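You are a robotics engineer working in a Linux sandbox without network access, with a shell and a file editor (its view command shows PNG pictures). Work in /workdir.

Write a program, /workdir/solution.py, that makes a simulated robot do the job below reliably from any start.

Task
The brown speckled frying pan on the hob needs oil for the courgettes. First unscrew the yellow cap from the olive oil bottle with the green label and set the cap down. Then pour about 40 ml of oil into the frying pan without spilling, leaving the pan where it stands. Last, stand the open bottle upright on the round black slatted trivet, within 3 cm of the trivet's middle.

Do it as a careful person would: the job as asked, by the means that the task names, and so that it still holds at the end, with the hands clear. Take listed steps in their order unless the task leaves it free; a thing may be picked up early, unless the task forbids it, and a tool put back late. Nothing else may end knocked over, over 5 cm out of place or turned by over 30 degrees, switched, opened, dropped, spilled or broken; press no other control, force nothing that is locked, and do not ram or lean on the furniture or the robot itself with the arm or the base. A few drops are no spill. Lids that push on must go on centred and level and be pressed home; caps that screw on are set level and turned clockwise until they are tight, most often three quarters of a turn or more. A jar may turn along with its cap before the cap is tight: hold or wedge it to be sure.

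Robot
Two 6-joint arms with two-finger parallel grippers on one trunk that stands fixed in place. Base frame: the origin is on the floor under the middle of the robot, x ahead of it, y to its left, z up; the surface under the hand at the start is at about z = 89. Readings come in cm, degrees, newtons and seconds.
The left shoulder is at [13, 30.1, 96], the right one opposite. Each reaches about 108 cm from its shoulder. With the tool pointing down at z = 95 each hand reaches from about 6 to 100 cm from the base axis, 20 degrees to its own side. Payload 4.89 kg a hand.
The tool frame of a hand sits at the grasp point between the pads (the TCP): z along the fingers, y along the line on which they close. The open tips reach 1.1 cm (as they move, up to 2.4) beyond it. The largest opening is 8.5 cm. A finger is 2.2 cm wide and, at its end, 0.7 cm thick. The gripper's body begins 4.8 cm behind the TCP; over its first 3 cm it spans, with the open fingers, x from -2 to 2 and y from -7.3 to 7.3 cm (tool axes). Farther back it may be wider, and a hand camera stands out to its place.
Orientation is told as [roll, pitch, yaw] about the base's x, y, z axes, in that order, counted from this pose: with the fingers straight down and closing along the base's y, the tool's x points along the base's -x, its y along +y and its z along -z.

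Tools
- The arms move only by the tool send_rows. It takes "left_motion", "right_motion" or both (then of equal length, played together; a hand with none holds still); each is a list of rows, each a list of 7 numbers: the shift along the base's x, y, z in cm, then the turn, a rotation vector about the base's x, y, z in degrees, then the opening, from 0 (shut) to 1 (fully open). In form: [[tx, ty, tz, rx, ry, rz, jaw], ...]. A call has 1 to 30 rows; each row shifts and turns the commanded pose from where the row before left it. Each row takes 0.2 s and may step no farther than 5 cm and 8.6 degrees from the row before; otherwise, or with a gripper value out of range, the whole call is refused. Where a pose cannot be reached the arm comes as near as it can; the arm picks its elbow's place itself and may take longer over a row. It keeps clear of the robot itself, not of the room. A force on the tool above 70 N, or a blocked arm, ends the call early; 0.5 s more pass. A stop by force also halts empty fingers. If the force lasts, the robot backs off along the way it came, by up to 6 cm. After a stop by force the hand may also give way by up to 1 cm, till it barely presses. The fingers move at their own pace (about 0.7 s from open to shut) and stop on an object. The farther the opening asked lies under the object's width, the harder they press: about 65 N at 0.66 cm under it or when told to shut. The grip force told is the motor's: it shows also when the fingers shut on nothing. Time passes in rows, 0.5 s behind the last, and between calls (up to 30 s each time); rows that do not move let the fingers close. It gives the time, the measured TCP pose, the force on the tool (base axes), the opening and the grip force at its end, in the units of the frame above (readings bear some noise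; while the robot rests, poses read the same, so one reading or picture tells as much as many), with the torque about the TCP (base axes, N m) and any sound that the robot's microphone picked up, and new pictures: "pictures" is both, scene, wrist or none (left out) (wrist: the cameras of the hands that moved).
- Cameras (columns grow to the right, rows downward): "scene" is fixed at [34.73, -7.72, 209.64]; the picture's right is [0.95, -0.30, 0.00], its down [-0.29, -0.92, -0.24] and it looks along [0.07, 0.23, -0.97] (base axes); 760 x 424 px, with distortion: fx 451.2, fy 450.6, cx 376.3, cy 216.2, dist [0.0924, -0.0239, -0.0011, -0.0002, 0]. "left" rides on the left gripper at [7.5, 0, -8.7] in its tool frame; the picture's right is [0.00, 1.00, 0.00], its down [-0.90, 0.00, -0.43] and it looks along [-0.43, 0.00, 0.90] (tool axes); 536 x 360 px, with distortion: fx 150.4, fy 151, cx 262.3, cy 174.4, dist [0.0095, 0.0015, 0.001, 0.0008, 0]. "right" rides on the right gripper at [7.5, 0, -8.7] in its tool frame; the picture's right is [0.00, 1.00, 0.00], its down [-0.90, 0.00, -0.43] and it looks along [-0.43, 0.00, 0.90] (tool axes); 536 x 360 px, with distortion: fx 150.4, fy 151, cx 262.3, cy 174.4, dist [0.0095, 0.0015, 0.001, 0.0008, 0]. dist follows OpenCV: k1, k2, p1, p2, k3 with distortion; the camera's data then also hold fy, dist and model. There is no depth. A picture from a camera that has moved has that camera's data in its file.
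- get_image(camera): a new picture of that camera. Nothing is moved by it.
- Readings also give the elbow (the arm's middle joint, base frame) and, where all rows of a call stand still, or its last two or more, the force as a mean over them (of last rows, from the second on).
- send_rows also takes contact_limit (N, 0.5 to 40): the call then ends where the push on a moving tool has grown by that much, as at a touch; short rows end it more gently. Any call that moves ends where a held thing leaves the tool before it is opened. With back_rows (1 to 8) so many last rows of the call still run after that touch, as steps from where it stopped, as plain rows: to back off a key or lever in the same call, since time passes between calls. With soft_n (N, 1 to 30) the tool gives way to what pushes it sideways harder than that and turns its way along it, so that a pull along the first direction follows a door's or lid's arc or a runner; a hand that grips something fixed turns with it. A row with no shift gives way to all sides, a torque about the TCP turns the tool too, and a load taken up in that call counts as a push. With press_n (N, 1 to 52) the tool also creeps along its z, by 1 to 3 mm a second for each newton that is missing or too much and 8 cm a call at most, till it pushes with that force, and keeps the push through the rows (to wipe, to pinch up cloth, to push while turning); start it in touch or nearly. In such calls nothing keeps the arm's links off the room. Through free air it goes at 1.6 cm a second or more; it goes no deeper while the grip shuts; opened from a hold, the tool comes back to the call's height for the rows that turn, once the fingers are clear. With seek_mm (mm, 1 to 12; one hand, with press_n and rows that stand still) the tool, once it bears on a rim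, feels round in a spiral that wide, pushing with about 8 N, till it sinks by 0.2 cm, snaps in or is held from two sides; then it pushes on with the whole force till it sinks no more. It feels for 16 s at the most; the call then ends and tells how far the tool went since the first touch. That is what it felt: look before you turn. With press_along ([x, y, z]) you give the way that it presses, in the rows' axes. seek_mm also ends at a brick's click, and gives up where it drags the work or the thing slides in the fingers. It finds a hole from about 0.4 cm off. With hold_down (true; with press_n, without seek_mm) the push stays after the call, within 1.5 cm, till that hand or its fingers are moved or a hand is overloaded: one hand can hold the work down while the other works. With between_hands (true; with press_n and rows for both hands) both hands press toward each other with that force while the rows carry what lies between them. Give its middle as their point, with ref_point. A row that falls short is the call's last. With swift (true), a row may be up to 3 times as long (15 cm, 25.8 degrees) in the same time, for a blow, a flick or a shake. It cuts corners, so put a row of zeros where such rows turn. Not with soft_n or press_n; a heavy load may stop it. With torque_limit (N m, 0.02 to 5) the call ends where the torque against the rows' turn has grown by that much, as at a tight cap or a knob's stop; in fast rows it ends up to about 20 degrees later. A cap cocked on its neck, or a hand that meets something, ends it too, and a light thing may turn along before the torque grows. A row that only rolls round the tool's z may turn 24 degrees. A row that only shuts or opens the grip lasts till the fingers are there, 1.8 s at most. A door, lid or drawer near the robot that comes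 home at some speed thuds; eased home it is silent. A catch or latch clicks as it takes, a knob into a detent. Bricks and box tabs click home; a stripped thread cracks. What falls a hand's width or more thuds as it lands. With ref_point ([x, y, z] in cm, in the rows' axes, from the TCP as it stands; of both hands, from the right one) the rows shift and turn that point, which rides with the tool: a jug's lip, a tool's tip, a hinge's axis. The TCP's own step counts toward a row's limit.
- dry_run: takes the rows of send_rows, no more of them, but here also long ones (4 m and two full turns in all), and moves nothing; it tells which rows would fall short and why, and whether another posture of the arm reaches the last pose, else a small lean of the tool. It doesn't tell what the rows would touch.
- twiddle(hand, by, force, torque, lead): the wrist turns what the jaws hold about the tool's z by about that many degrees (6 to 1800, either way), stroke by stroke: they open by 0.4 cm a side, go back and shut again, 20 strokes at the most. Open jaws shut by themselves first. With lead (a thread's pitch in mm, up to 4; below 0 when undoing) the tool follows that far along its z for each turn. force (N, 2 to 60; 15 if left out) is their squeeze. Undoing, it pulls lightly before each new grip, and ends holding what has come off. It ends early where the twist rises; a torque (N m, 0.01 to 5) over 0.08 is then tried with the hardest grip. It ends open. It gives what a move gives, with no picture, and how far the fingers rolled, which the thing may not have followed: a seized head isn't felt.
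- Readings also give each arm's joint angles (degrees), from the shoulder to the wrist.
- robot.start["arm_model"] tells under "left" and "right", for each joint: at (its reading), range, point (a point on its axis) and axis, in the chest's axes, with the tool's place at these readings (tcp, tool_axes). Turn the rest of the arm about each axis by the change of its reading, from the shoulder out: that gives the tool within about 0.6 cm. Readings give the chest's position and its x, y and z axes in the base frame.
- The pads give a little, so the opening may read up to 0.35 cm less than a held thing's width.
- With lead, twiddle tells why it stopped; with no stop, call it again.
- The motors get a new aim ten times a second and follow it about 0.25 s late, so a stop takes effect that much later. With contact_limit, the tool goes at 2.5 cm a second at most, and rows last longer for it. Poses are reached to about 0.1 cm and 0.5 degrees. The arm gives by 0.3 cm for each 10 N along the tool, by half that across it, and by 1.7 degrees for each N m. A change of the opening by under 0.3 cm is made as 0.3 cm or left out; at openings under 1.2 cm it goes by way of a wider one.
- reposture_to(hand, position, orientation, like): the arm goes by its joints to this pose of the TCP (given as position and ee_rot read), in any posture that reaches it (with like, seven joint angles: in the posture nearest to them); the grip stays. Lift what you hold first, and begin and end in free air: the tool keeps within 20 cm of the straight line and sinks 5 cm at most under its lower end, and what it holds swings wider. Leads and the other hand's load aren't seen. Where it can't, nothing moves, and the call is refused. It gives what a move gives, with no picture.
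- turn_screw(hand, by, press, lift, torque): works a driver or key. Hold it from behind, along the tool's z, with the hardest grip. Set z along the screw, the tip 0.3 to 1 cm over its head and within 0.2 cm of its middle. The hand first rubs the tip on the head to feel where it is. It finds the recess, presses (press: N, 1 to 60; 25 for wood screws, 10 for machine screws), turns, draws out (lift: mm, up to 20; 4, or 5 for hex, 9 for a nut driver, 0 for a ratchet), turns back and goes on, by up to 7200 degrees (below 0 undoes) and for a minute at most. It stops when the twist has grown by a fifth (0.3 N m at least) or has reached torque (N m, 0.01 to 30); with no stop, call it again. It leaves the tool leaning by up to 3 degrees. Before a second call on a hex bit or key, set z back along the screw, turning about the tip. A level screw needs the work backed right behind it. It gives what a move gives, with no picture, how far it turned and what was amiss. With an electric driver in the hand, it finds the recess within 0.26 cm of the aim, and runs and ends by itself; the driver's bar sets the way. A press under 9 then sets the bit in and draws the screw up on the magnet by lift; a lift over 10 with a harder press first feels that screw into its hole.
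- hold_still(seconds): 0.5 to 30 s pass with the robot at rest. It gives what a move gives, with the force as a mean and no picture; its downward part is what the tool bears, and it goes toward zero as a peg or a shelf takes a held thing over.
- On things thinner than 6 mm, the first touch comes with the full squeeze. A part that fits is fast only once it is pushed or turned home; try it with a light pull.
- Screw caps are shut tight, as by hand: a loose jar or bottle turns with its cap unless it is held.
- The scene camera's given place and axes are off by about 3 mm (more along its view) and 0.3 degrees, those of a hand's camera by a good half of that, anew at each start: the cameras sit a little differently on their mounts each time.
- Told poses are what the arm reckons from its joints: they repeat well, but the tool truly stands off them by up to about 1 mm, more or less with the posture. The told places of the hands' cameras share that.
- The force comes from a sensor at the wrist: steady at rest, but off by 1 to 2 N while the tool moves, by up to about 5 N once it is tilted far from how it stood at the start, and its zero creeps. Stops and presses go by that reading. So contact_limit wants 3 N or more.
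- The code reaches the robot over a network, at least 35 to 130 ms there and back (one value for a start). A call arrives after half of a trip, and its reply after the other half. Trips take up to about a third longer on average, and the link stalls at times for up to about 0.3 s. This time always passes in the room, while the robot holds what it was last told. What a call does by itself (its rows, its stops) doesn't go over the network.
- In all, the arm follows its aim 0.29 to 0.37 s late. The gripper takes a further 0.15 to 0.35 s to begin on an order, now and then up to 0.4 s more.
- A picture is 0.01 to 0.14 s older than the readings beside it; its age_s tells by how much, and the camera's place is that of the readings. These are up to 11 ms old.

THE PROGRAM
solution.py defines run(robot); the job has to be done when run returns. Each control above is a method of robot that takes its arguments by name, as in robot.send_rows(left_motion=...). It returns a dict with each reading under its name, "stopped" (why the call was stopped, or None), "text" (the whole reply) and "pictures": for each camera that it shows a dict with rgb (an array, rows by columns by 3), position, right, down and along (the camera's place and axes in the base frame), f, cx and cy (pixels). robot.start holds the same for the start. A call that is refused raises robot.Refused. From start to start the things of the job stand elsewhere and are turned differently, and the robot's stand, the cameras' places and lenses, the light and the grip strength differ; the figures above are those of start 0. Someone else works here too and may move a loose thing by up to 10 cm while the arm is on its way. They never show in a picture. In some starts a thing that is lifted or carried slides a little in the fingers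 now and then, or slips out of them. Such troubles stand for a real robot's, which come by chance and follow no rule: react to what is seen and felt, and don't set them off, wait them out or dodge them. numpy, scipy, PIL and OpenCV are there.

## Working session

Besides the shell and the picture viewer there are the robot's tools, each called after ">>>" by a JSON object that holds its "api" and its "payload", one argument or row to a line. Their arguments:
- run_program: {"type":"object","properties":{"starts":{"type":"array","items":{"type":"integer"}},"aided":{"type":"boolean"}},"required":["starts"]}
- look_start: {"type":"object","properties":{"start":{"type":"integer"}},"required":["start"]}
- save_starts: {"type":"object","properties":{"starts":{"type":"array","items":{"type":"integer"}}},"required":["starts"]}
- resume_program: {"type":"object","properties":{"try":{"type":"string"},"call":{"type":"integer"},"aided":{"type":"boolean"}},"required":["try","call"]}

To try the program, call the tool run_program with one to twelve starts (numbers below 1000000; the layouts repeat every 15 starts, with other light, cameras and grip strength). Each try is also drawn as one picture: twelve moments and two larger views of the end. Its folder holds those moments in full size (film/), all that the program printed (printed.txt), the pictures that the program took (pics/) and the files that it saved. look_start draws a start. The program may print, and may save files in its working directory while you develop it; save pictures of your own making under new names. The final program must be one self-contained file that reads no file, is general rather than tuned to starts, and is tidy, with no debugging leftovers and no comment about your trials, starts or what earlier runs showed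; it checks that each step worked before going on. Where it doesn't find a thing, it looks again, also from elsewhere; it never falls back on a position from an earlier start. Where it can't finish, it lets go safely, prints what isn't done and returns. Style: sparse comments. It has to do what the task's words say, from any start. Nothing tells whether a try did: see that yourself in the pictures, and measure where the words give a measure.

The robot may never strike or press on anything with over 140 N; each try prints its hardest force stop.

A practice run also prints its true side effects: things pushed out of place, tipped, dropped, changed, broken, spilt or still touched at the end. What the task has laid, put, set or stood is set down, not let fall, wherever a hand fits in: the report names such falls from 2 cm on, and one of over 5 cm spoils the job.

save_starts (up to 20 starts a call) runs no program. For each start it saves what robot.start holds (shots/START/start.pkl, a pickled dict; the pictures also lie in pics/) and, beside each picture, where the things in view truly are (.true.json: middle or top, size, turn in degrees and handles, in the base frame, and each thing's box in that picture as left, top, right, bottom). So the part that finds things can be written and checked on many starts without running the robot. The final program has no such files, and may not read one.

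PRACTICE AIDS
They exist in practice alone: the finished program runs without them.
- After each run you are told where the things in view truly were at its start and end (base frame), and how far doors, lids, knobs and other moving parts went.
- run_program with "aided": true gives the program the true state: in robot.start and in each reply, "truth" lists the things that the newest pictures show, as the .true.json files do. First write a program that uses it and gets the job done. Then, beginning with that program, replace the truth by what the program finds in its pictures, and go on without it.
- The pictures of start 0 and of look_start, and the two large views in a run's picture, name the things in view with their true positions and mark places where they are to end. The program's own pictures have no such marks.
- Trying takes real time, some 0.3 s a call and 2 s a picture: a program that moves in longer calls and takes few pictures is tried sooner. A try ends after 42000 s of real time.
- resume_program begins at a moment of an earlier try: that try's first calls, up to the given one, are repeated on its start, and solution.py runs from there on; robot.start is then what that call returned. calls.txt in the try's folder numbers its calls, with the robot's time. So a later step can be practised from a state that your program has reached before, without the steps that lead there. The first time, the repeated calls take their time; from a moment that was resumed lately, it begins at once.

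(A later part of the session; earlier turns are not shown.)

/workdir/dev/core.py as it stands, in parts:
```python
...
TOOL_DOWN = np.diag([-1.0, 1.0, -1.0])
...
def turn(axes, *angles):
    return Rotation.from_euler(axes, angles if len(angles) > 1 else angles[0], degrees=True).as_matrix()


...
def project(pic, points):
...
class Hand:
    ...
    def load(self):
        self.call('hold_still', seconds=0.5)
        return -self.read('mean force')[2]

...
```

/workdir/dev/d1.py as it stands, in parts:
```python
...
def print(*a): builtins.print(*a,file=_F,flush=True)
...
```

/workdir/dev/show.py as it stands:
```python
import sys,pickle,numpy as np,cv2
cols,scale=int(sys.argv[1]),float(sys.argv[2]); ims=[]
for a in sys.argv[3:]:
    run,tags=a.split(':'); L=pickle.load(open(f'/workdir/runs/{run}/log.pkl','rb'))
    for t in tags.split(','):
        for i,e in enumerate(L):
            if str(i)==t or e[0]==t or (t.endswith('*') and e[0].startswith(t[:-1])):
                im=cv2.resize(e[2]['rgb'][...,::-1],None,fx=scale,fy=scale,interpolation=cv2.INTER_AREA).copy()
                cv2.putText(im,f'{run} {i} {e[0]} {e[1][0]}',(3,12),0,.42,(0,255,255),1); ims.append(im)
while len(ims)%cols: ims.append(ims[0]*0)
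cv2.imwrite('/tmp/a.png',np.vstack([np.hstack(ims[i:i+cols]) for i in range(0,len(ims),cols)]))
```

>>> {"api": "run_program", "payload": {
  "starts": [2,3,5,6,7,8,9,10,11,12,13,14],
  "aided": true
}}

```text
start 2: the program ran to its end; ended at 196 s after 96 calls; force stops 0; side effects: none; picture: runs/013_start2/film.png
truly, at the start (base frame, cm): olive oil bottle middle [42.2, 25.8, 102.9], turned -12.0 degrees; frying pan middle [85.6, 43.0, 97.2], turned 159.0 degrees; trivet top [39.4, -12.4, 90.8], turned -169.0 degrees; lid middle [42.2, 25.8, 116.1], turned -12.0 degrees; yellow gas valve middle [47.0, 55.9, 116.8], turned to 0.0 degrees (shut 0.0, open 90.0); courgette slice middle [57.2, -37.9, 93.2], turned 167.0 degrees; courgette slice middle [59.6, -37.2, 92.7], turned -118.0 degrees; courgette slice middle [61.7, -36.4, 92.6], turned -128.0 degrees; courgette slice middle [62.5, -36.4, 92.5], turned -128.0 degrees; courgette slice middle [59.1, -40.2, 92.2], turned -133.0 degrees; courgette slice middle [65.2, -36.0, 91.6], turned 162.0 degrees; courgette slice middle [58.2, -42.9, 91.3], turned -73.0 degrees; straight courgette middle [38.6, -39.9, 91.5], turned -90.0 degrees; courgette slice middle [60.1, -42.7, 91.2], turned -83.0 degrees; courgette slice middle [59.8, -44.5, 91.9], turned -83.0 degrees; courgette slice middle [67.0, -40.6, 92.7], turned -110.0 degrees
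truly, at the end (base frame, cm): olive oil bottle middle [41.0, -13.3, 104.7], turned -138.0 degrees; frying pan middle [85.6, 43.0, 97.2], turned 159.0 degrees; trivet top [39.4, -12.4, 90.8], turned -170.0 degrees; trivet middle [39.4, -12.4, 89.9], turned -170.0 degrees; lid middle [29.7, -23.3, 90.0], turned 78.0 degrees; front right knob middle [55.4, 0.4, 91.7], turned to 0.0 degrees (shut 0.0, open 170.0); straight courgette middle [38.6, -39.9, 91.5], turned -90.0 degrees; back right knob middle [55.4, 8.4, 91.7], turned to 0.0 degrees (shut 0.0, open 170.0); courgette slice middle [57.2, -37.9, 93.2], turned 167.0 degrees; courgette slice middle [59.6, -37.2, 92.7], turned -118.0 degrees; courgette slice middle [59.1, -40.2, 92.2], turned -133.0 degrees; courgette slice middle [58.2, -42.9, 91.3], turned -73.0 degrees; courgette slice middle [61.7, -36.4, 92.6], turned -128.0 degrees; courgette slice middle [59.8, -44.5, 91.9], turned -83.0 degrees; courgette slice middle [62.5, -36.4, 92.5], turned -128.0 degrees; courgette slice middle [60.5, -47.3, 91.9], turned -33.0 degrees
truly, parts that move: yellow gas valve turns from 0 (shut) to 90 (open) degrees: 0 at the start, 0 to 0 on the way, 0 at the end; front right knob turns from 0 (shut) to 170 (open) degrees: 0 at the start, 0 to 0 on the way, 0 at the end; front left knob turns from 0 (shut) to 170 (open) degrees: 0 at the start, 0 to 0 on the way, 0 at the end; back left knob turns from 0 (shut) to 170 (open) degrees: 0 at the start, 0 to 0 on the way, 0 at the end; middle knob turns from 0 (shut) to 170 (open) degrees: 0 at the start, 0 to 0 on the way, 0 at the end; back right knob turns from 0 (shut) to 170 (open) degrees: 0 at the start, 0 to 0 on the way, 0 at the end; oven temperature dial turns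 from 0 (shut) to 260 (open) degrees: 0 at the start, 0 to 0 on the way, 0 at the end; oven mode dial turns from 0 (shut) to 270 (open) degrees: 0 at the start, 0 to 0 on the way, 0 at the end

start 3: the program ran to its end; ended at 120 s after 60 calls; force stops 0; side effects: olive oil is still touched; picture: runs/013_start3/film.png
truly, at the start (base frame, cm): olive oil bottle middle [37.4, 38.2, 102.9], turned 85.0 degrees; frying pan middle [90.6, 43.0, 97.2], turned 159.0 degrees; trivet top [42.1, -5.7, 90.8], turned -130.0 degrees; lid middle [37.4, 38.2, 116.1], turned 85.0 degrees; courgette slice middle [64.6, -37.2, 92.7], turned -118.0 degrees; straight courgette middle [43.6, -39.9, 91.5], turned -90.0 degrees; courgette slice middle [66.7, -36.4, 92.6], turned -128.0 degrees; yellow gas valve middle [52.0, 55.9, 116.8], turned to 0.0 degrees (shut 0.0, open 90.0); courgette slice middle [64.1, -40.2, 92.2], turned -133.0 degrees; courgette slice middle [67.5, -36.4, 92.5], turned -128.0 degrees; courgette slice middle [63.2, -42.9, 91.3], turned -73.0 degrees; courgette slice middle [70.2, -36.0, 91.6], turned 162.0 degrees; courgette slice middle [64.8, -44.5, 91.9], turned -83.0 degrees; courgette slice middle [71.0, -43.0, 93.2], turned -111.0 degrees; courgette slice middle [72.0, -40.6, 92.7], turned -110.0 degrees; courgette slice middle [71.6, -41.6, 92.9], turned -110.0 degrees
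truly, at the end (base frame, cm): olive oil bottle middle [47.6, 11.0, 103.0], turned 3.0 degrees; frying pan middle [90.6, 43.0, 97.2], turned 159.0 degrees; trivet top [42.1, -5.7, 90.8], turned -130.0 degrees; back right knob middle [60.4, 8.4, 91.7], turned to 0.0 degrees (shut 0.0, open 170.0); middle knob middle [60.4, 16.4, 91.7], turned to 0.0 degrees (shut 0.0, open 170.0); front right knob middle [60.4, 0.4, 91.7], turned to 0.0 degrees (shut 0.0, open 170.0); back left knob middle [60.4, 24.4, 91.7], turned to 0.0 degrees (shut 0.0, open 170.0); trivet middle [42.1, -5.7, 89.9], turned -130.0 degrees; front left knob middle [60.4, 32.4, 91.7], turned to 0.0 degrees (shut 0.0, open 170.0); steel lid middle [76.3, -5.8, 103.8], turned -90.0 degrees; steel pot middle [76.3, -5.8, 97.7], turned -87.0 degrees; straight courgette middle [43.6, -39.9, 91.5], turned -90.0 degrees; lid middle [42.5, -20.0, 90.0], turned 169.0 degrees; oven temperature dial middle [26.7, -0.6, 79.6], turned to 0.0 degrees (shut 0.0, open 260.0); long burner cap middle [88.0, 16.3, 91.8], turned -90.0 degrees; courgette slice middle [64.6, -37.2, 92.7], turned -118.0 degrees
truly, parts that move: yellow gas valve turns from 0 (shut) to 90 (open) degrees: 0 at the start, 0 to 0 on the way, 0 at the end; front right knob turns from 0 (shut) to 170 (open) degrees: 0 at the start, 0 to 0 on the way, 0 at the end; hood light switch slides from 0 (shut) to 20 (open) mm: 20 at the start, 20 to 20 on the way, 20 at the end; front left knob turns from 0 (shut) to 170 (open) degrees: 0 at the start, 0 to 0 on the way, 0 at the end; back left knob turns from 0 (shut) to 170 (open) degrees: 0 at the start, 0 to 0 on the way, 0 at the end; hood fan switch slides from 0 (shut) to 20 (open) mm: 0 at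 the start, 0 to 0 on the way, 0 at the end; middle knob turns from 0 (shut) to 170 (open) degrees: 0 at the start, 0 to 0 on the way, 0 at the end; back right knob turns from 0 (shut) to 170 (open) degrees: 0 at the start, 0 to 0 on the way, 0 at the end
lane), 121), from_side(-12)), step=2.5); brief('lane', L)
    ~~~~^^^^^^^^^^^^^^^^^^^^^^^^^^^^^^^^^^^^^^^^^^^^^^^^^^^^^^^^^^^^^^^^^^^^^^^^^^^^^^^^^^^^^^^^^^^^^^^^^^^^^^^^^^^^^^^^^^^^^^^^^^^^^^^^^^^^^^^^^^^^^^^^
  File "solution.py", line 94, in go
    raise Trouble(f'the {self.name} hand did not get through ({stopped or "out of reach"})')
<run_path>.Trouble: the left hand did not get through (stopped in row 5 (left hand): the held thing left the tool; the commanded pose is now the measured one)

start 5: the program ran to its end; ended at 183 s after 92 calls; force stops 0; side effects: none; picture: runs/013_start5/film.png
truly, at the start (base frame, cm): olive oil bottle middle [35.8, 18.0, 102.9], turned -147.0 degrees; frying pan middle [90.6, 43.0, 97.2], turned 159.0 degrees; trivet top [38.3, -4.6, 90.8], turned -70.0 degrees; lid middle [35.8, 18.0, 116.1], turned -147.0 degrees; yellow gas valve middle [52.0, 55.9, 116.8], turned to 0.0 degrees (shut 0.0, open 90.0); straight courgette middle [43.6, -39.9, 91.5], turned -90.0 degrees
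truly, at the end (base frame, cm): olive oil bottle middle [40.9, -5.7, 104.7], turned 111.0 degrees; frying pan middle [90.6, 43.0, 97.2], turned 159.0 degrees; trivet top [38.3, -4.6, 90.8], turned -70.0 degrees; trivet middle [38.3, -4.6, 89.9], turned -70.0 degrees; oven temperature dial middle [26.7, -0.6, 79.6], turned to 0.0 degrees (shut 0.0, open 260.0); lid middle [41.9, -18.4, 90.0], turned -62.0 degrees; straight courgette middle [43.6, -39.9, 91.5], turned -90.0 degrees; front right knob middle [60.4, 0.4, 91.7], turned to 0.0 degrees (shut 0.0, open 170.0); back right knob middle [60.4, 8.4, 91.7], turned to 0.0 degrees (shut 0.0, open 170.0); courgette slice middle [64.6, -37.2, 92.7], turned -118.0 degrees; middle knob middle [60.4, 16.4, 91.7], turned to 0.0 degrees (shut 0.0, open 170.0); courgette slice middle [64.1, -40.2, 92.2], turned -133.0 degrees; courgette slice middle [66.7, -36.4, 92.6], turned -128.0 degrees; courgette slice middle [67.5, -36.4, 92.5], turned -128.0 degrees; courgette slice middle [63.2, -42.9, 91.3], turned -73.0 degrees; courgette slice middle [64.8, -44.5, 91.9], turned -83.0 degrees
truly, parts that move: yellow gas valve turns from 0 (shut) to 90 (open) degrees: 0 at the start, 0 to 0 on the way, 0 at the end; front right knob turns from 0 (shut) to 170 (open) degrees: 0 at the start, 0 to 0 on the way, 0 at the end; hood light switch slides from 0 (shut) to 20 (open) mm: 20 at the start, 20 to 20 on the way, 20 at the end; front left knob turns from 0 (shut) to 170 (open) degrees: 0 at the start, 0 to 0 on the way, 0 at the end; back left knob turns from 0 (shut) to 170 (open) degrees: 0 at the start, 0 to 0 on the way, 0 at the end; hood fan switch slides from 0 (shut) to 20 (open) mm: 0 at the start, 0 to 0 on the way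, 0 at the end; middle knob turns from 0 (shut) to 170 (open) degrees: 0 at the start, 0 to 0 on the way, 0 at the end; back right knob turns from 0 (shut) to 170 (open) degrees: 0 at the start, 0 to 0 on the way, 0 at the end

start 6: the program ran to its end; ended at 191 s after 94 calls; force stops 0; side effects: none; picture: runs/013_start6/film.png
truly, at the start (base frame, cm): olive oil bottle middle [51.0, 15.5, 102.9], turned 24.0 degrees; frying pan middle [90.6, 43.0, 97.2], turned 159.0 degrees; trivet top [46.6, -4.5, 90.8], turned 20.0 degrees; lid middle [51.0, 15.5, 116.1], turned 24.0 degrees; yellow gas valve middle [52.0, 55.8, 116.8], turned to 0.0 degrees (shut 0.0, open 90.0); trivet middle [46.6, -4.5, 89.9], turned 20.0 degrees; front right knob middle [60.4, 0.4, 91.7], turned to 0.0 degrees (shut 0.0, open 170.0); back right knob middle [60.4, 8.4, 91.7], turned to 0.0 degrees (shut 0.0, open 170.0)
truly, at the end (base frame, cm): olive oil bottle middle [46.6, -4.5, 104.7], turned -83.0 degrees; frying pan middle [90.6, 43.0, 97.2], turned 159.0 degrees; trivet middle [46.6, -4.5, 89.9], turned 20.0 degrees; lid middle [42.1, -20.1, 90.0], turned 116.0 degrees; front right knob middle [60.4, 0.4, 91.7], turned to 0.0 degrees (shut 0.0, open 170.0); oven temperature dial middle [26.7, -0.6, 79.6], turned to 0.0 degrees (shut 0.0, open 260.0); back right knob middle [60.4, 8.4, 91.7], turned to 0.0 degrees (shut 0.0, open 170.0); middle knob middle [60.4, 16.4, 91.7], turned to 0.0 degrees (shut 0.0, open 170.0); straight courgette middle [43.6, -39.9, 91.5], turned -90.0 degrees; courgette slice middle [64.6, -37.2, 92.7], turned -118.0 degrees; courgette slice middle [66.7, -36.5, 92.6], turned -128.0 degrees; courgette slice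 middle [64.1, -40.2, 92.2], turned -133.0 degrees; courgette slice middle [67.5, -36.4, 92.5], turned -128.0 degrees; courgette slice middle [63.2, -42.9, 91.3], turned -73.0 degrees; back left knob middle [60.4, 24.4, 91.7], turned to 0.0 degrees (shut 0.0, open 170.0); courgette slice middle [65.1, -42.7, 91.2], turned -84.0 degrees
truly, parts that move: yellow gas valve turns from 0 (shut) to 90 (open) degrees: 0 at the start, 0 to 0 on the way, 0 at the end; front right knob turns from 0 (shut) to 170 (open) degrees: 0 at the start, 0 to 0 on the way, 0 at the end; back right knob turns from 0 (shut) to 170 (open) degrees: 0 at the start, 0 to 0 on the way, 0 at the end; hood light switch slides from 0 (shut) to 20 (open) mm: 20 at the start, 20 to 20 on the way, 20 at the end; front left knob turns from 0 (shut) to 170 (open) degrees: 0 at the start, 0 to 0 on the way, 0 at the end; back left knob turns from 0 (shut) to 170 (open) degrees: 0 at the start, 0 to 0 on the way, 0 at the end; hood fan switch slides from 0 (shut) to 20 (open) mm: 0 at the start, 0 to 0 on the way, 0 at the end; middle knob turns from 0 (shut) to 170 (open) degrees: 0 at the start, 0 to 0 on the way, 0 at the end

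start 7: the program ran to its end; ended at 195 s after 94 calls; force stops 0; side effects: none; picture: runs/013_start7/film.png
truly, at the start (base frame, cm): olive oil bottle middle [39.6, 41.2, 102.9], turned -156.0 degrees; frying pan middle [90.6, 43.0, 97.2], turned 159.0 degrees; trivet top [38.3, -7.6, 90.8], turned -107.0 degrees; lid middle [39.6, 41.2, 116.1], turned -156.0 degrees; yellow gas valve middle [52.0, 55.8, 116.8], turned to 0.0 degrees (shut 0.0, open 90.0); trivet middle [38.3, -7.6, 89.9], turned -107.0 degrees; front right knob middle [60.4, 0.4, 91.7], turned to 0.0 degrees (shut 0.0, open 170.0); back right knob middle [60.4, 8.4, 91.7], turned to 0.0 degrees (shut 0.0, open 170.0); middle knob middle [60.4, 16.4, 91.7], turned to 0.0 degrees (shut 0.0, open 170.0)
truly, at the end (base frame, cm): olive oil bottle middle [38.2, -7.6, 104.7], turned 91.0 degrees; frying pan middle [90.6, 43.0, 97.2], turned 159.0 degrees; trivet middle [38.3, -7.6, 89.9], turned -107.0 degrees; oven temperature dial middle [26.7, -0.6, 79.6], turned to 0.0 degrees (shut 0.0, open 260.0); lid middle [42.3, -21.0, 90.0], turned -66.0 degrees; straight courgette middle [43.6, -39.9, 91.5], turned -90.0 degrees; front right knob middle [60.4, 0.4, 91.7], turned to 0.0 degrees (shut 0.0, open 170.0); back right knob middle [60.4, 8.4, 91.7], turned to 0.0 degrees (shut 0.0, open 170.0); courgette slice middle [62.2, -37.9, 93.2], turned 167.0 degrees; courgette slice middle [64.6, -37.2, 92.7], turned -118.0 degrees; courgette slice middle [64.1, -40.2, 92.2], turned -133.0 degrees; courgette slice middle [66.7, -36.5, 92.6], turned -128.0 degrees; middle knob middle [60.4, 16.4, 91.7], turned to 0.0 degrees (shut 0.0, open 170.0); courgette slice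 middle [63.2, -42.9, 91.3], turned -73.0 degrees; courgette slice middle [67.5, -36.4, 92.5], turned -128.0 degrees; courgette slice middle [64.8, -44.5, 91.9], turned -83.0 degrees
truly, parts that move: yellow gas valve turns from 0 (shut) to 90 (open) degrees: 0 at the start, 0 to 0 on the way, 0 at the end; front right knob turns from 0 (shut) to 170 (open) degrees: 0 at the start, 0 to 0 on the way, 0 at the end; back right knob turns from 0 (shut) to 170 (open) degrees: 0 at the start, 0 to 0 on the way, 0 at the end; middle knob turns from 0 (shut) to 170 (open) degrees: 0 at the start, 0 to 0 on the way, 0 at the end; hood light switch slides from 0 (shut) to 20 (open) mm: 20 at the start, 20 to 20 on the way, 20 at the end; front left knob turns from 0 (shut) to 170 (open) degrees: 0 at the start, 0 to 0 on the way, 0 at the end; back left knob turns from 0 (shut) to 170 (open) degrees: 0 at the start, 0 to 0 on the way, 0 at the end; hood fan switch slides from 0 (shut) to 20 (open) mm: 0 at the start, 0 to 0 on the way, 0 at the end

start 8: the program ran to its end; ended at 191 s after 94 calls; force stops 0; side effects: none; picture: runs/013_start8/film.png
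truly, at the start (base frame, cm): olive oil bottle middle [27.3, 23.8, 102.9], turned 50.0 degrees; frying pan middle [85.6, 48.0, 97.2], turned 159.0 degrees; trivet top [42.3, -2.0, 90.8], turned 169.0 degrees; lid middle [27.3, 23.8, 116.1], turned 50.0 degrees; courgette slice middle [59.6, -32.2, 92.7], turned -118.0 degrees; courgette slice middle [61.7, -31.4, 92.6], turned -128.0 degrees; courgette slice middle [59.1, -35.2, 92.2], turned -133.0 degrees; courgette slice middle [62.5, -31.4, 92.5], turned -128.0 degrees; courgette slice middle [58.2, -37.9, 91.3], turned -73.0 degrees; courgette slice middle [59.8, -39.5, 91.9], turned -83.0 degrees; courgette slice middle [65.2, -31.0, 91.6], turned 162.0 degrees; straight courgette middle [38.6, -34.9, 91.5], turned -90.0 degrees; courgette slice middle [66.0, -38.0, 93.2], turned -111.0 degrees; courgette slice middle [66.6, -36.6, 92.9], turned -110.0 degrees; courgette slice middle [67.0, -35.6, 92.7], turned -110.0 degrees; courgette slice middle [65.9, -34.8, 91.6], turned 86.0 degrees
truly, at the end (base frame, cm): olive oil bottle middle [42.3, -2.0, 104.7], turned -59.0 degrees; frying pan middle [85.6, 48.0, 97.2], turned 159.0 degrees; trivet middle [42.3, -2.0, 89.9], turned 169.0 degrees; lid middle [41.8, -17.3, 90.0], turned 139.0 degrees; front right knob middle [55.4, 5.4, 91.7], turned to 0.0 degrees (shut 0.0, open 170.0); back right knob middle [55.4, 13.4, 91.7], turned to 0.0 degrees (shut 0.0, open 170.0); straight courgette middle [38.6, -34.9, 91.5], turned -90.0 degrees; middle knob middle [55.4, 21.4, 91.7], turned to 0.0 degrees (shut 0.0, open 170.0); courgette slice middle [59.6, -32.2, 92.7], turned -118.0 degrees; courgette slice middle [61.7, -31.4, 92.6], turned -128.0 degrees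; courgette slice middle [59.1, -35.2, 92.2], turned -133.0 degrees; courgette slice middle [62.5, -31.4, 92.5], turned -128.0 degrees; courgette slice middle [58.2, -37.9, 91.3], turned -73.0 degrees; courgette slice middle [59.8, -39.5, 91.9], turned -83.0 degrees; courgette slice middle [65.2, -31.0, 91.6], turned 162.0 degrees; courgette slice middle [66.0, -38.0, 93.2], turned -111.0 degrees
truly, parts that move: yellow gas valve turns from 0 (shut) to 90 (open) degrees: 0 at the start, 0 to 0 on the way, 0 at the end; front right knob turns from 0 (shut) to 170 (open) degrees: 0 at the start, 0 to 0 on the way, 0 at the end; hood light switch slides from 0 (shut) to 20 (open) mm: 20 at the start, 20 to 20 on the way, 20 at the end; hood fan switch slides from 0 (shut) to 20 (open) mm: 0 at the start, 0 to 0 on the way, 0 at the end; back left knob turns from 0 (shut) to 170 (open) degrees: 0 at the start, 0 to 0 on the way, 0 at the end; front left knob turns from 0 (shut) to 170 (open) degrees: 0 at the start, 0 to 0 on the way, 0 at the end; middle knob turns from 0 (shut) to 170 (open) degrees: 0 at the start, 0 to 0 on the way, 0 at the end; back right knob turns from 0 (shut) to 170 (open) degrees: 0 at the start, 0 to 0 on the way, 0 at the end

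start 9: the program ran to its end; ended at 200 s after 96 calls; force stops 0; side effects: none; picture: runs/013_start9/film.png
truly, at the start (base frame, cm): olive oil bottle middle [54.1, 40.8, 102.9], turned 46.0 degrees; frying pan middle [95.6, 43.0, 97.2], turned 159.0 degrees; trivet top [51.4, 2.3, 90.8], turned 141.0 degrees; lid middle [54.1, 40.8, 116.1], turned 46.0 degrees; yellow gas valve middle [57.0, 55.8, 116.8], turned to 0.0 degrees (shut 0.0, open 90.0); trivet middle [51.4, 2.3, 89.9], turned 141.0 degrees
truly, at the end (base frame, cm): olive oil bottle middle [53.2, 2.0, 104.7], turned -57.0 degrees; frying pan middle [95.6, 43.0, 97.2], turned 159.0 degrees; trivet top [51.4, 2.3, 90.8], turned 141.0 degrees; trivet middle [51.4, 2.3, 89.9], turned 141.0 degrees; back right knob middle [65.4, 8.4, 91.7], turned to 0.0 degrees (shut 0.0, open 170.0); front right knob middle [65.4, 0.4, 91.7], turned to 0.0 degrees (shut 0.0, open 170.0); lid middle [42.1, -19.7, 90.0], turned 139.0 degrees; middle knob middle [65.4, 16.4, 91.7], turned to 0.0 degrees (shut 0.0, open 170.0); back left knob middle [65.4, 24.4, 91.7], turned to 0.0 degrees (shut 0.0, open 170.0); courgette slice middle [67.2, -37.9, 93.2], turned 167.0 degrees; straight courgette middle [48.6, -39.9, 91.5], turned -90.0 degrees; courgette slice middle [69.6, -37.2, 92.7], turned -118.0 degrees; courgette slice middle [71.7, -36.5, 92.6], turned -128.0 degrees; steel lid middle [81.2, -5.8, 103.8], turned -90.0 degrees; courgette slice middle [72.5, -36.4, 92.5], turned -128.0 degrees; courgette slice middle [69.1, -40.2, 92.2], turned -133.0 degrees
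truly, parts that move: yellow gas valve turns from 0 (shut) to 90 (open) degrees: 0 at the start, 0 to 0 on the way, 0 at the end; front left knob turns from 0 (shut) to 170 (open) degrees: 0 at the start, 0 to 0 on the way, 0 at the end; back left knob turns from 0 (shut) to 170 (open) degrees: 0 at the start, 0 to 0 on the way, 0 at the end; middle knob turns from 0 (shut) to 170 (open) degrees: 0 at the start, 0 to 0 on the way, 0 at the end; back right knob turns from 0 (shut) to 170 (open) degrees: 0 at the start, 0 to 0 on the way, 0 at the end; oven mode dial turns from 0 (shut) to 270 (open) degrees: 0 at the start, 0 to 0 on the way, 0 at the end; front right knob turns from 0 (shut) to 170 (open) degrees: 0 at the start, 0 to 0 on the way, 0 at the end; oven temperature dial turns from 0 (shut) to 260 (open) degrees: 0 at the start, 0 to 0 on the way, 0 at the end

start 10: the program ran to its end; ended at 179 s after 90 calls; force stops 0; side effects: none; picture: runs/013_start10/film.png
truly, at the start (base frame, cm): olive oil bottle middle [49.2, 34.7, 102.9], turned 67.0 degrees; frying pan middle [90.6, 48.0, 97.2], turned 159.0 degrees; trivet top [40.3, -2.2, 90.8], turned -98.0 degrees; lid middle [49.2, 34.7, 116.1], turned 67.0 degrees; trivet middle [40.3, -2.2, 89.9], turned -98.0 degrees; front right knob middle [60.4, 5.4, 91.7], turned to 0.0 degrees (shut 0.0, open 170.0); back right knob middle [60.4, 13.4, 91.7], turned to 0.0 degrees (shut 0.0, open 170.0)
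truly, at the end (base frame, cm): olive oil bottle middle [41.2, -2.6, 104.7], turned -36.0 degrees; frying pan middle [90.6, 48.0, 97.2], turned 159.0 degrees; trivet top [40.3, -2.2, 90.8], turned -98.0 degrees; trivet middle [40.3, -2.2, 89.9], turned -98.0 degrees; lid middle [41.9, -16.2, 90.0], turned 156.0 degrees; oven temperature dial middle [26.7, 4.4, 79.6], turned to 0.0 degrees (shut 0.0, open 260.0); straight courgette middle [43.6, -34.9, 91.5], turned -90.0 degrees; front right knob middle [60.4, 5.4, 91.7], turned to 0.0 degrees (shut 0.0, open 170.0); back right knob middle [60.4, 13.4, 91.7], turned to 0.0 degrees (shut 0.0, open 170.0); courgette slice middle [64.6, -32.2, 92.7], turned -118.0 degrees; courgette slice middle [64.1, -35.2, 92.2], turned -133.0 degrees; courgette slice middle [66.7, -31.5, 92.6], turned -128.0 degrees; courgette slice middle [63.2, -37.9, 91.3], turned -73.0 degrees; courgette slice middle [67.5, -31.4, 92.5], turned -128.0 degrees; middle knob middle [60.4, 21.4, 91.7], turned to 0.0 degrees (shut 0.0, open 170.0); courgette slice middle [64.8, -39.5, 91.9], turned -83.0 degrees
truly, parts that move: front right knob turns from 0 (shut) to 170 (open) degrees: 0 at the start, 0 to 0 on the way, 0 at the end; back right knob turns from 0 (shut) to 170 (open) degrees: 0 at the start, 0 to 0 on the way, 0 at the end; hood light switch slides from 0 (shut) to 20 (open) mm: 20 at the start, 20 to 20 on the way, 20 at the end; hood fan switch slides from 0 (shut) to 20 (open) mm: 0 at the start, 0 to 0 on the way, 0 at the end; back left knob turns from 0 (shut) to 170 (open) degrees: 0 at the start, 0 to 0 on the way, 0 at the end; yellow gas valve turns from 0 (shut) to 90 (open) degrees: 0 at the start, 0 to 0 on the way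, 0 at the end; front left knob turns from 0 (shut) to 170 (open) degrees: 0 at the start, 0 to 0 on the way, 0 at the end; middle knob turns from 0 (shut) to 170 (open) degrees: 0 at the start, 0 to 0 on the way, 0 at the end

start 11: the program ran to its end; ended at 201 s after 98 calls; force stops 0; side effects: none; picture: runs/013_start11/film.png
truly, at the start (base frame, cm): olive oil bottle middle [40.5, 34.5, 102.9], turned -75.0 degrees; frying pan middle [95.6, 43.0, 97.2], turned 159.0 degrees; trivet top [52.6, -1.4, 90.8], turned -72.0 degrees; lid middle [40.5, 34.5, 116.1], turned -75.0 degrees; straight courgette middle [48.6, -39.9, 91.5], turned -90.0 degrees; courgette slice middle [69.6, -37.2, 92.7], turned -118.0 degrees; courgette slice middle [71.7, -36.4, 92.6], turned -128.0 degrees; courgette slice middle [69.1, -40.2, 92.2], turned -133.0 degrees; courgette slice middle [72.5, -36.4, 92.5], turned -128.0 degrees; courgette slice middle [68.2, -42.9, 91.3], turned -73.0 degrees; yellow gas valve middle [57.0, 55.9, 116.8], turned to 0.0 degrees (shut 0.0, open 90.0); courgette slice middle [69.8, -44.5, 91.9], turned -83.0 degrees; courgette slice middle [75.2, -36.0, 91.6], turned 162.0 degrees; courgette slice middle [70.5, -47.3, 91.9], turned -33.0 degrees; courgette slice middle [76.0, -43.0, 93.2], turned -111.0 degrees; courgette slice middle [75.9, -39.8, 91.6], turned 86.0 degrees
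truly, at the end (base frame, cm): olive oil bottle middle [52.6, -1.3, 104.7], turned -178.0 degrees; frying pan middle [95.6, 43.0, 97.2], turned 159.0 degrees; trivet middle [52.6, -1.4, 89.9], turned -72.0 degrees; lid middle [42.3, -20.1, 90.0], turned 12.0 degrees; front right knob middle [65.4, 0.4, 91.7], turned to 0.0 degrees (shut 0.0, open 170.0); back right knob middle [65.4, 8.4, 91.7], turned to 0.0 degrees (shut 0.0, open 170.0); oven temperature dial middle [31.7, -0.6, 79.6], turned to 0.0 degrees (shut 0.0, open 260.0); middle knob middle [65.4, 16.4, 91.7], turned to 0.0 degrees (shut 0.0, open 170.0); courgette slice middle [69.6, -37.2, 92.7], turned -118.0 degrees; straight courgette middle [48.6, -39.9, 91.5], turned -90.0 degrees; back left knob middle [65.4, 24.4, 91.7], turned to 0.0 degrees (shut 0.0, open 170.0); courgette slice middle [71.7, -36.4, 92.6], turned -128.0 degrees; courgette slice middle [72.5, -36.4, 92.5], turned -128.0 degrees; courgette slice middle [69.1, -40.2, 92.2], turned -133.0 degrees; courgette slice middle [68.2, -42.9, 91.3], turned -73.0 degrees; courgette slice middle [75.2, -36.0, 91.6], turned 162.0 degrees
truly, parts that move: yellow gas valve turns from 0 (shut) to 90 (open) degrees: 0 at the start, 0 to 0 on the way, 0 at the end; front left knob turns from 0 (shut) to 170 (open) degrees: 0 at the start, 0 to 0 on the way, 0 at the end; back left knob turns from 0 (shut) to 170 (open) degrees: 0 at the start, 0 to 0 on the way, 0 at the end; middle knob turns from 0 (shut) to 170 (open) degrees: 0 at the start, 0 to 0 on the way, 0 at the end; back right knob turns from 0 (shut) to 170 (open) degrees: 0 at the start, 0 to 0 on the way, 0 at the end; oven mode dial turns from 0 (shut) to 270 (open) degrees: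 0 at the start, 0 to 0 on the way, 0 at the end; front right knob turns from 0 (shut) to 170 (open) degrees: 0 at the start, 0 to 0 on the way, 0 at the end; oven temperature dial turns from 0 (shut) to 260 (open) degrees: 0 at the start, 0 to 0 on the way, 0 at the end

start 12: the program ran to its end; ended at 198 s after 96 calls; force stops 0; side effects: none; picture: runs/013_start12/film.png
truly, at the start (base frame, cm): olive oil bottle middle [43.9, 36.9, 102.9], turned -5.0 degrees; frying pan middle [90.6, 43.0, 97.2], turned 159.0 degrees; trivet top [47.8, -10.8, 90.8], turned 145.0 degrees; lid middle [43.9, 36.9, 116.1], turned -5.0 degrees; yellow gas valve middle [52.0, 55.8, 116.8], turned to 0.0 degrees (shut 0.0, open 90.0); trivet middle [47.8, -10.8, 89.9], turned 145.0 degrees; front right knob middle [60.4, 0.4, 91.7], turned to 0.0 degrees (shut 0.0, open 170.0); back right knob middle [60.4, 8.4, 91.7], turned to 0.0 degrees (shut 0.0, open 170.0)
truly, at the end (base frame, cm): olive oil bottle middle [47.8, -10.8, 104.7], turned -116.0 degrees; frying pan middle [90.6, 43.0, 97.2], turned 159.0 degrees; trivet middle [47.8, -10.8, 89.9], turned 145.0 degrees; lid middle [39.8, -22.5, 90.0], turned 86.0 degrees; front right knob middle [60.4, 0.4, 91.7], turned to 0.0 degrees (shut 0.0, open 170.0); back right knob middle [60.4, 8.4, 91.7], turned to 0.0 degrees (shut 0.0, open 170.0); straight courgette middle [43.6, -39.9, 91.5], turned -90.0 degrees; courgette slice middle [64.6, -37.2, 92.7], turned -118.0 degrees; courgette slice middle [64.1, -40.2, 92.2], turned -133.0 degrees; courgette slice middle [66.7, -36.5, 92.6], turned -128.0 degrees; courgette slice middle [67.5, -36.4, 92.5], turned -128.0 degrees; middle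 knob middle [60.4, 16.4, 91.7], turned to 0.0 degrees (shut 0.0, open 170.0); courgette slice middle [63.2, -42.9, 91.3], turned -73.0 degrees; courgette slice middle [64.8, -44.5, 91.9], turned -83.0 degrees; courgette slice middle [65.5, -47.3, 91.9], turned -33.0 degrees; courgette slice middle [71.0, -43.0, 93.2], turned -111.0 degrees
truly, parts that move: yellow gas valve turns from 0 (shut) to 90 (open) degrees: 0 at the start, 0 to 0 on the way, 0 at the end; front right knob turns from 0 (shut) to 170 (open) degrees: 0 at the start, 0 to 0 on the way, 0 at the end; back right knob turns from 0 (shut) to 170 (open) degrees: 0 at the start, 0 to 0 on the way, 0 at the end; front left knob turns from 0 (shut) to 170 (open) degrees: 0 at the start, 0 to 0 on the way, 0 at the end; back left knob turns from 0 (shut) to 170 (open) degrees: 0 at the start, 0 to 0 on the way, 0 at the end; middle knob turns from 0 (shut) to 170 (open) degrees: 0 at the start, 0 to 0 on the way, 0 at the end; oven mode dial turns from 0 (shut) to 270 (open) degrees: 0 at the start, 0 to 0 on the way, 0 at the end; oven temperature dial turns from 0 (shut) to 260 (open) degrees: 0 at the start, 0 to 0 on the way, 0 at the end

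start 13: the program ran to its end; ended at 201 s after 95 calls; force stops 0; side effects: none; picture: runs/013_start13/film.png
truly, at the start (base frame, cm): olive oil bottle middle [47.9, 37.2, 102.9], turned -104.0 degrees; frying pan middle [95.6, 48.0, 97.2], turned 159.0 degrees; trivet top [52.2, 2.7, 90.8], turned -74.0 degrees; lid middle [47.9, 37.2, 116.1], turned -104.0 degrees; yellow gas valve middle [57.0, 60.8, 116.8], turned to 0.0 degrees (shut 0.0, open 90.0); trivet middle [52.2, 2.7, 89.9], turned -74.0 degrees
truly, at the end (base frame, cm): olive oil bottle middle [52.2, 2.7, 104.7], turned 153.0 degrees; frying pan middle [95.6, 48.0, 97.2], turned 159.0 degrees; trivet middle [52.2, 2.7, 89.9], turned -74.0 degrees; front right knob middle [65.4, 5.4, 91.7], turned to 0.0 degrees (shut 0.0, open 170.0); oven temperature dial middle [31.7, 4.4, 79.6], turned to 0.0 degrees (shut 0.0, open 260.0); back right knob middle [65.4, 13.4, 91.7], turned to 0.0 degrees (shut 0.0, open 170.0); lid middle [40.3, -19.4, 90.0], turned -12.0 degrees; middle knob middle [65.4, 21.4, 91.7], turned to 0.0 degrees (shut 0.0, open 170.0); straight courgette middle [48.6, -34.9, 91.5], turned -90.0 degrees; courgette slice middle [69.6, -32.2, 92.7], turned -118.0 degrees; courgette slice middle [71.7, -31.5, 92.6], turned -128.0 degrees; courgette slice middle [69.1, -35.2, 92.2], turned -133.0 degrees; courgette slice middle [72.5, -31.4, 92.5], turned -128.0 degrees; back left knob middle [65.4, 29.4, 91.7], turned to 0.0 degrees (shut 0.0, open 170.0); courgette slice middle [68.2, -37.9, 91.3], turned -73.0 degrees; courgette slice middle [75.2, -31.0, 91.6], turned 162.0 degrees
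truly, parts that move: yellow gas valve turns from 0 (shut) to 90 (open) degrees: 0 at the start, 0 to 0 on the way, 0 at the end; back left knob turns from 0 (shut) to 170 (open) degrees: 0 at the start, 0 to 0 on the way, 0 at the end; front left knob turns from 0 (shut) to 170 (open) degrees: 0 at the start, 0 to 0 on the way, 0 at the end; middle knob turns from 0 (shut) to 170 (open) degrees: 0 at the start, 0 to 0 on the way, 0 at the end; back right knob turns from 0 (shut) to 170 (open) degrees: 0 at the start, 0 to 0 on the way, 0 at the end; front right knob turns from 0 (shut) to 170 (open) degrees: 0 at the start, 0 to 0 on the way, 0 at the end; oven mode dial turns from 0 (shut) to 270 (open) degrees: 0 at the start, 0 to 0 on the way, 0 at the end; oven temperature dial turns from 0 (shut) to 260 (open) degrees: 0 at the start, 0 to 0 on the way, 0 at the end

start 14: the program ran to its end; ended at 184 s after 94 calls; force stops 0; side effects: none; picture: runs/013_start14/film.png
truly, at the start (base frame, cm): olive oil bottle middle [26.9, 36.4, 102.9], turned -130.0 degrees; frying pan middle [85.6, 43.0, 97.2], turned 159.0 degrees; trivet top [34.3, -4.0, 90.8], turned 154.0 degrees; lid middle [26.9, 36.4, 116.1], turned -130.0 degrees; yellow gas valve middle [47.0, 55.9, 116.8], turned to 0.0 degrees (shut 0.0, open 90.0); courgette slice middle [59.6, -37.2, 92.7], turned -118.0 degrees; courgette slice middle [61.7, -36.4, 92.6], turned -128.0 degrees; courgette slice middle [62.5, -36.4, 92.5], turned -128.0 degrees; courgette slice middle [59.1, -40.2, 92.2], turned -133.0 degrees; courgette slice middle [65.2, -36.0, 91.6], turned 162.0 degrees; courgette slice middle [58.2, -42.9, 91.3], turned -73.0 degrees; straight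 courgette middle [38.6, -39.9, 91.5], turned -90.0 degrees; courgette slice middle [59.8, -44.5, 91.9], turned -83.0 degrees; courgette slice middle [67.0, -40.6, 92.7], turned -110.0 degrees; courgette slice middle [66.6, -41.6, 92.9], turned -110.0 degrees; courgette slice middle [66.0, -43.0, 93.2], turned -111.0 degrees
truly, at the end (base frame, cm): olive oil bottle middle [34.4, -4.1, 104.7], turned 119.0 degrees; frying pan middle [85.6, 43.0, 97.2], turned 159.0 degrees; trivet middle [34.3, -4.0, 89.9], turned 154.0 degrees; oven temperature dial middle [21.7, -0.6, 79.6], turned to 0.0 degrees (shut 0.0, open 260.0); lid middle [42.1, -20.3, 90.0], turned -40.0 degrees; straight courgette middle [38.6, -39.9, 91.5], turned -90.0 degrees; front right knob middle [55.4, 0.4, 91.7], turned to 0.0 degrees (shut 0.0, open 170.0); back right knob middle [55.4, 8.4, 91.7], turned to 0.0 degrees (shut 0.0, open 170.0); middle knob middle [55.4, 16.4, 91.7], turned to 0.0 degrees (shut 0.0, open 170.0); courgette slice middle [59.6, -37.2, 92.7], turned -118.0 degrees; courgette slice middle [59.1, -40.2, 92.2], turned -133.0 degrees; courgette slice middle [61.7, -36.4, 92.6], turned -128.0 degrees; courgette slice middle [62.5, -36.4, 92.5], turned -128.0 degrees; courgette slice middle [58.2, -42.9, 91.3], turned -73.0 degrees; courgette slice middle [59.8, -44.5, 91.9], turned -83.0 degrees; back left knob middle [55.4, 24.4, 91.7], turned to 0.0 degrees (shut 0.0, open 170.0)
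truly, parts that move: yellow gas valve turns from 0 (shut) to 90 (open) degrees: 0 at the start, 0 to 0 on the way, 0 at the end; front right knob turns from 0 (shut) to 170 (open) degrees: 0 at the start, 0 to 0 on the way, 0 at the end; front left knob turns from 0 (shut) to 170 (open) degrees: 0 at the start, 0 to 0 on the way, 0 at the end; back left knob turns from 0 (shut) to 170 (open) degrees: 0 at the start, 0 to 0 on the way, 0 at the end; middle knob turns from 0 (shut) to 170 (open) degrees: 0 at the start, 0 to 0 on the way, 0 at the end; back right knob turns from 0 (shut) to 170 (open) degrees: 0 at the start, 0 to 0 on the way, 0 at the end; oven mode dial turns from 0 (shut) to 270 (open) degrees: 0 at the start, 0 to 0 on the way, 0 at the end; oven temperature dial turns from 0 (shut) to 260 (open) degrees: 0 at the start, 0 to 0 on the way, 0 at the end
```

```bash
cd /workdir
for s in 2 3 5 6 7 8 9 10 11 12 13 14; do f=runs/013_start$s/notes.txt; echo "== $s $(grep -h MOVED $f | tr '\n' ';') W $(grep -h '^weight' $f | awk '{printf "%.2f ", ($2=="by")?$4:$2}') $(grep -h 'cap load' $f | cut -c1-14) | $(grep PULSE $f | awk '{printf "%.1f:%.0f ",$2,$3}')"; done
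python - <<'E'
import pickle,numpy as np,sys
sys.path.insert(0,'dev'); from core import *
for s in (5,2,9,3):
    L=pickle.load(open(f'/workdir/runs/013_start{s}/log.pkl','rb')); print('start',s)
    for tag,h,p,tr,t,st in L:
        if tag in('carried','left-behind','lifted','pan2','empty','pan3','triv1','triv2','triv3') or tag.startswith('pulse'):
            if s!=5 and tag.startswith('pulse'): continue
            R=turn('xyz',*st['left_ee_rot'])@TOOL_DOWN; d=(tr['olive oil bottle']-st['left_position'])@R
            print(' ',tag,t,'w',st['left_gripper_width'],'mid in tool',np.round(d,1),'tilt',tr['olive oil bottle tilt'][0],'tooltilt',round(np.degrees(np.arccos(R[2,0])),1),'T',np.round(np.array(st['left_wrist_torque'])@R,2))
E
```

```text
== 2  W 8.28 7.58  cap load 0.150 | 82.3:0 84.3:0 86.3:0 88.3:0 90.3:0 92.3:11 93.3:28 93.2:37 92.6:42 
== 3  W 7.92 -2.40  cap load 1.21 | 
== 5  W 8.14 7.30  cap load 0.929 | 83.8:0 85.8:0 87.8:0 89.8:0 91.8:12 92.6:24 93.4:41 
== 6  W 7.67 7.31  cap load 0.5 | 83.7:0 85.7:0 87.7:0 89.7:0 91.7:0 93.7:24 93.0:32 93.5:40 
== 7  W 8.29 7.63  cap load 0.81 | 82.1:0 84.1:0 86.1:0 88.1:0 90.1:0 92.1:7 93.5:27 93.2:39 
== 8  W 7.86 7.57  cap load 0.38 | 82.4:0 84.4:0 86.4:0 88.4:0 90.4:0 92.4:17 92.6:28 93.3:44 
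== 9  W 7.73 7.95  cap load 0.999 | 80.5:0 82.5:0 84.5:0 86.5:0 88.5:0 90.5:0 92.5:21 92.2:30 92.8:43 
== 10  W 7.20 6.71  cap load 0.44 | 86.7:0 88.7:0 90.7:0 92.7:11 93.6:26 94.0:39 
== 11  W 8.21 7.99  cap load 0.410 | 80.3:0 82.3:0 84.3:0 86.3:0 88.3:0 90.3:0 92.3:7 93.7:34 91.3:34 92.3:38 
== 12  W 8.65 8.09  cap load 1.109 | 79.8:0 81.8:0 83.8:0 85.8:0 87.8:0 89.8:2 91.9:24 91.4:32 91.8:47 
== 13  W 8.78 7.82  cap load 0.91 | 81.2:0 83.2:0 85.2:0 87.2:0 89.2:0 91.2:12 92.0:31 91.0:39 
== 14  W 8.04 7.81  cap load 1.19 | 81.2:0 83.2:0 85.2:0 87.2:0 89.2:0 91.2:19 91.2:26 92.6:53 
start 5
  carried 29.6 w 3.19 mid in tool [ 0.   0.1 13.5] tilt 0.0 tooltilt 89.8 T [ 0.15  0.01 -0.02]
  left-behind 35.0 w 8.53 mid in tool [ 0.1 -0.  25.2] tilt 0.0 tooltilt 90.0 T [ 0.09 -0.01  0.01]
  lifted 116.5 w 7.44 mid in tool [ 0.9 -0.  -0. ] tilt 1.0 tooltilt 0.1 T [-0.1  -0.04 -0.08]
  pan2 124.6 w 7.28 mid in tool [ 0.3  0.1 -0.1] tilt 50.0 tooltilt 50.4 T [-0.15 -0.12  0.2 ]
  empty 127.6 w 7.28 mid in tool [ 0.4  0.  -0.1] tilt 60.0 tooltilt 60.1 T [ 0.01 -0.07  0.25]
  pulse 83.75 132.8 w 7.28 mid in tool [ 0.1  0.  -0. ] tilt 59.0 tooltilt 60.2 T [-0.   -0.14  0.29]
  pulse 85.75 138.2 w 7.28 mid in tool [ 0.1 -0.  -0.1] tilt 59.0 tooltilt 60.2 T [-0.06 -0.09  0.26]
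  pulse 87.75 143.5 w 7.28 mid in tool [ 0.1  0.  -0.1] tilt 59.0 tooltilt 60.3 T [ 0.11 -0.03  0.28]
  pulse 89.75 148.8 w 7.28 mid in tool [ 0.1  0.  -0.1] tilt 58.0 tooltilt 59.9 T [-0.07 -0.02  0.25]
  pulse 91.75 154.2 w 7.28 mid in tool [ 0.1  0.  -0.1] tilt 59.0 tooltilt 60.4 T [ 0.04 -0.06  0.28]
  pulse 92.58 159.9 w 7.28 mid in tool [-0.1 -0.   0.1] tilt 57.0 tooltilt 60.0 T [-0.01 -0.03  0.26]
  pulse 93.38 165.6 w 7.28 mid in tool [-0.5 -0.   0. ] tilt 56.0 tooltilt 60.2 T [ 0.04 -0.05  0.29]
  pan3 167.5 w 7.28 mid in tool [-0.4 -0.   0.1] tilt 49.0 tooltilt 50.8 T [ 0.02 -0.08  0.23]
  triv1 175.2 w 7.28 mid in tool [-0.9 -0.1  0.1] tilt 10.0 tooltilt 0.0 T [-0.07 -0.14 -0.07]
  triv2 177.8 w 7.28 mid in tool [-0.9 -0.1  0.1] tilt 10.0 tooltilt 0.0 T [-0.27 -0.1  -0.06]
  triv3 179.6 w 7.28 mid in tool [-0.9 -0.1  0. ] tilt 10.0 tooltilt 0.1 T [-0.2  -0.2  -0.06]
start 2
  carried 29.9 w 3.17 mid in tool [ 0.   0.  13.4] tilt 1.0 tooltilt 89.7 T [ 0.09  0.02 -0.01]
  left-behind 35.5 w 8.52 mid in tool [ 0.3  0.1 25.1] tilt 0.0 tooltilt 90.2 T [-0.01 -0.05  0.02]
  lifted 117.3 w 7.44 mid in tool [ 0.9 -0.   0. ] tilt 0.0 tooltilt 0.0 T [ 0.41  0.47 -0.08]
  pan2 125.1 w 7.32 mid in tool [0.8 0.  0. ] tilt 50.0 tooltilt 50.5 T [0.07 0.57 0.14]
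  empty 128.1 w 7.32 mid in tool [ 0.8 -0.   0. ] tilt 60.0 tooltilt 60.3 T [0.01 0.4  0.13]
  pan3 179.2 w 7.27 mid in tool [0.6 0.  0. ] tilt 50.0 tooltilt 50.9 T [0.03 0.59 0.13]
  triv1 186.5 w 7.27 mid in tool [ 0.6  0.  -0. ] tilt 7.0 tooltilt 0.3 T [ 0.45  0.29 -0.07]
  triv2 189.7 w 7.27 mid in tool [ 0.6  0.  -0. ] tilt 7.0 tooltilt 0.3 T [ 0.31  0.2  -0.06]
  triv3 192.6 w 7.27 mid in tool [0.6 0.  0.1] tilt 7.0 tooltilt 0.2 T [ 0.35  0.25 -0.1 ]
start 9
  carried 30.2 w 3.2 mid in tool [-0.   0.  13.3] tilt 0.0 tooltilt 90.0 T [ 0.03 -0.02  0.01]
  left-behind 35.8 w 8.5 mid in tool [ 0.1  0.1 25.1] tilt 0.0 tooltilt 90.1 T [0.08 0.02 0.01]
  lifted 121.2 w 7.29 mid in tool [ 0.8 -0.1 -0. ] tilt 1.0 tooltilt 0.2 T [-0.53  0.31 -0.01]
  pan2 129.7 w 7.29 mid in tool [-0.1  0.  -0.2] tilt 49.0 tooltilt 50.4 T [-0.49  0.01  0.29]
  empty 132.6 w 7.29 mid in tool [-0.2  0.1 -0.2] tilt 59.0 tooltilt 60.2 T [-0.57  0.02  0.31]
  pan3 182.7 w 7.29 mid in tool [-0.6  0.  -0.1] tilt 49.0 tooltilt 50.8 T [-0.48 -0.08  0.32]
  triv1 191.8 w 7.29 mid in tool [-1.6 -0.1 -0.1] tilt 8.0 tooltilt nan T [-0.52  0.22 -0.01]
  triv2 194.2 w 7.29 mid in tool [-1.6 -0.1 -0.1] tilt 8.0 tooltilt 0.1 T [-0.37  0.17 -0.  ]
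  triv3 195.4 w 7.29 mid in tool [-1.6 -0.1 -0.1] tilt 8.0 tooltilt 0.1 T [-0.34  0.15 -0.01]
start 3
  carried 32.7 w 3.2 mid in tool [-0.1 -0.  13.4] tilt 0.0 tooltilt 89.5 T [ 0.04 -0.02  0.02]
  left-behind 37.9 w 8.51 mid in tool [ 0.2  0.1 25. ] tilt 0.0 tooltilt 90.1 T [-0.08 -0.05  0.01]
  lifted 118.8 w 7.52 mid in tool [-1.2 -0.   0. ] tilt 0.0 tooltilt 0.1 T [ 0.18  0.32 -0.04]<stdin>:9: RuntimeWarning: invalid value encountered in arccos
```

```bash
cd /workdir/dev
cat > data.py <<'E'
import pickle,glob,numpy as np,re
def logs(pat='01[23]_start*'):
    for f in sorted(glob.glob(f'/workdir/runs/{pat}/log.pkl'),key=lambda f:(int(re.search(r'start(\d+)',f).group(1)),f)):
        yield int(re.search(r'start(\d+)',f).group(1)),pickle.load(open(f,'rb'))
def get(L,tag,hand=None):
    return [e for e in L if (e[0]==tag or tag.endswith('*') and e[0].startswith(tag[:-1])) and hand in(None,e[1])]
def sh(L): return [e for e in L if 'frying pan' in e[3]][-1][3]['frying pan'][:2]-[85.6,43.0]
E
python - <<'E'
from data import *; from core import *
top=[];bot=[]
for s,L in logs():
    P=get(L,'pulse*')
    if not P: continue
    c=sh(L)+[94.5,39.6]; g=np.arange(-12,12,.125); X,Y=np.meshgrid(c[0]-g,c[1]-g,indexing='ij')
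    def o(p):
        uv=project(p,np.stack([X,Y,np.full_like(X,94.2)],-1)); return cv2.remap(p['rgb'],uv[...,0],uv[...,1],cv2.INTER_LINEAR)
    def f(p):
        im=cv2.GaussianBlur(o(p).astype(np.float32),(0,0),2)+3; return np.log(im[...,1]/im[...,2])
    e=get(L,'empty')[0][2]; a=o(P[-1][2]).copy(); cv2.putText(a,str(s),(3,14),0,.5,(255,255,255),1)
    top.append(np.vstack([a,np.repeat(np.clip(100+300*(f(P[-1][2])-f(e)),0,255).astype(np.uint8)[...,None],3,2)]))
top.append(top[0]*0)
cv2.imwrite('/tmp/a.png',np.vstack([np.hstack(top[:7]),np.hstack(top[7:14])])[...,::-1])
E
```

```text
(no output)
```

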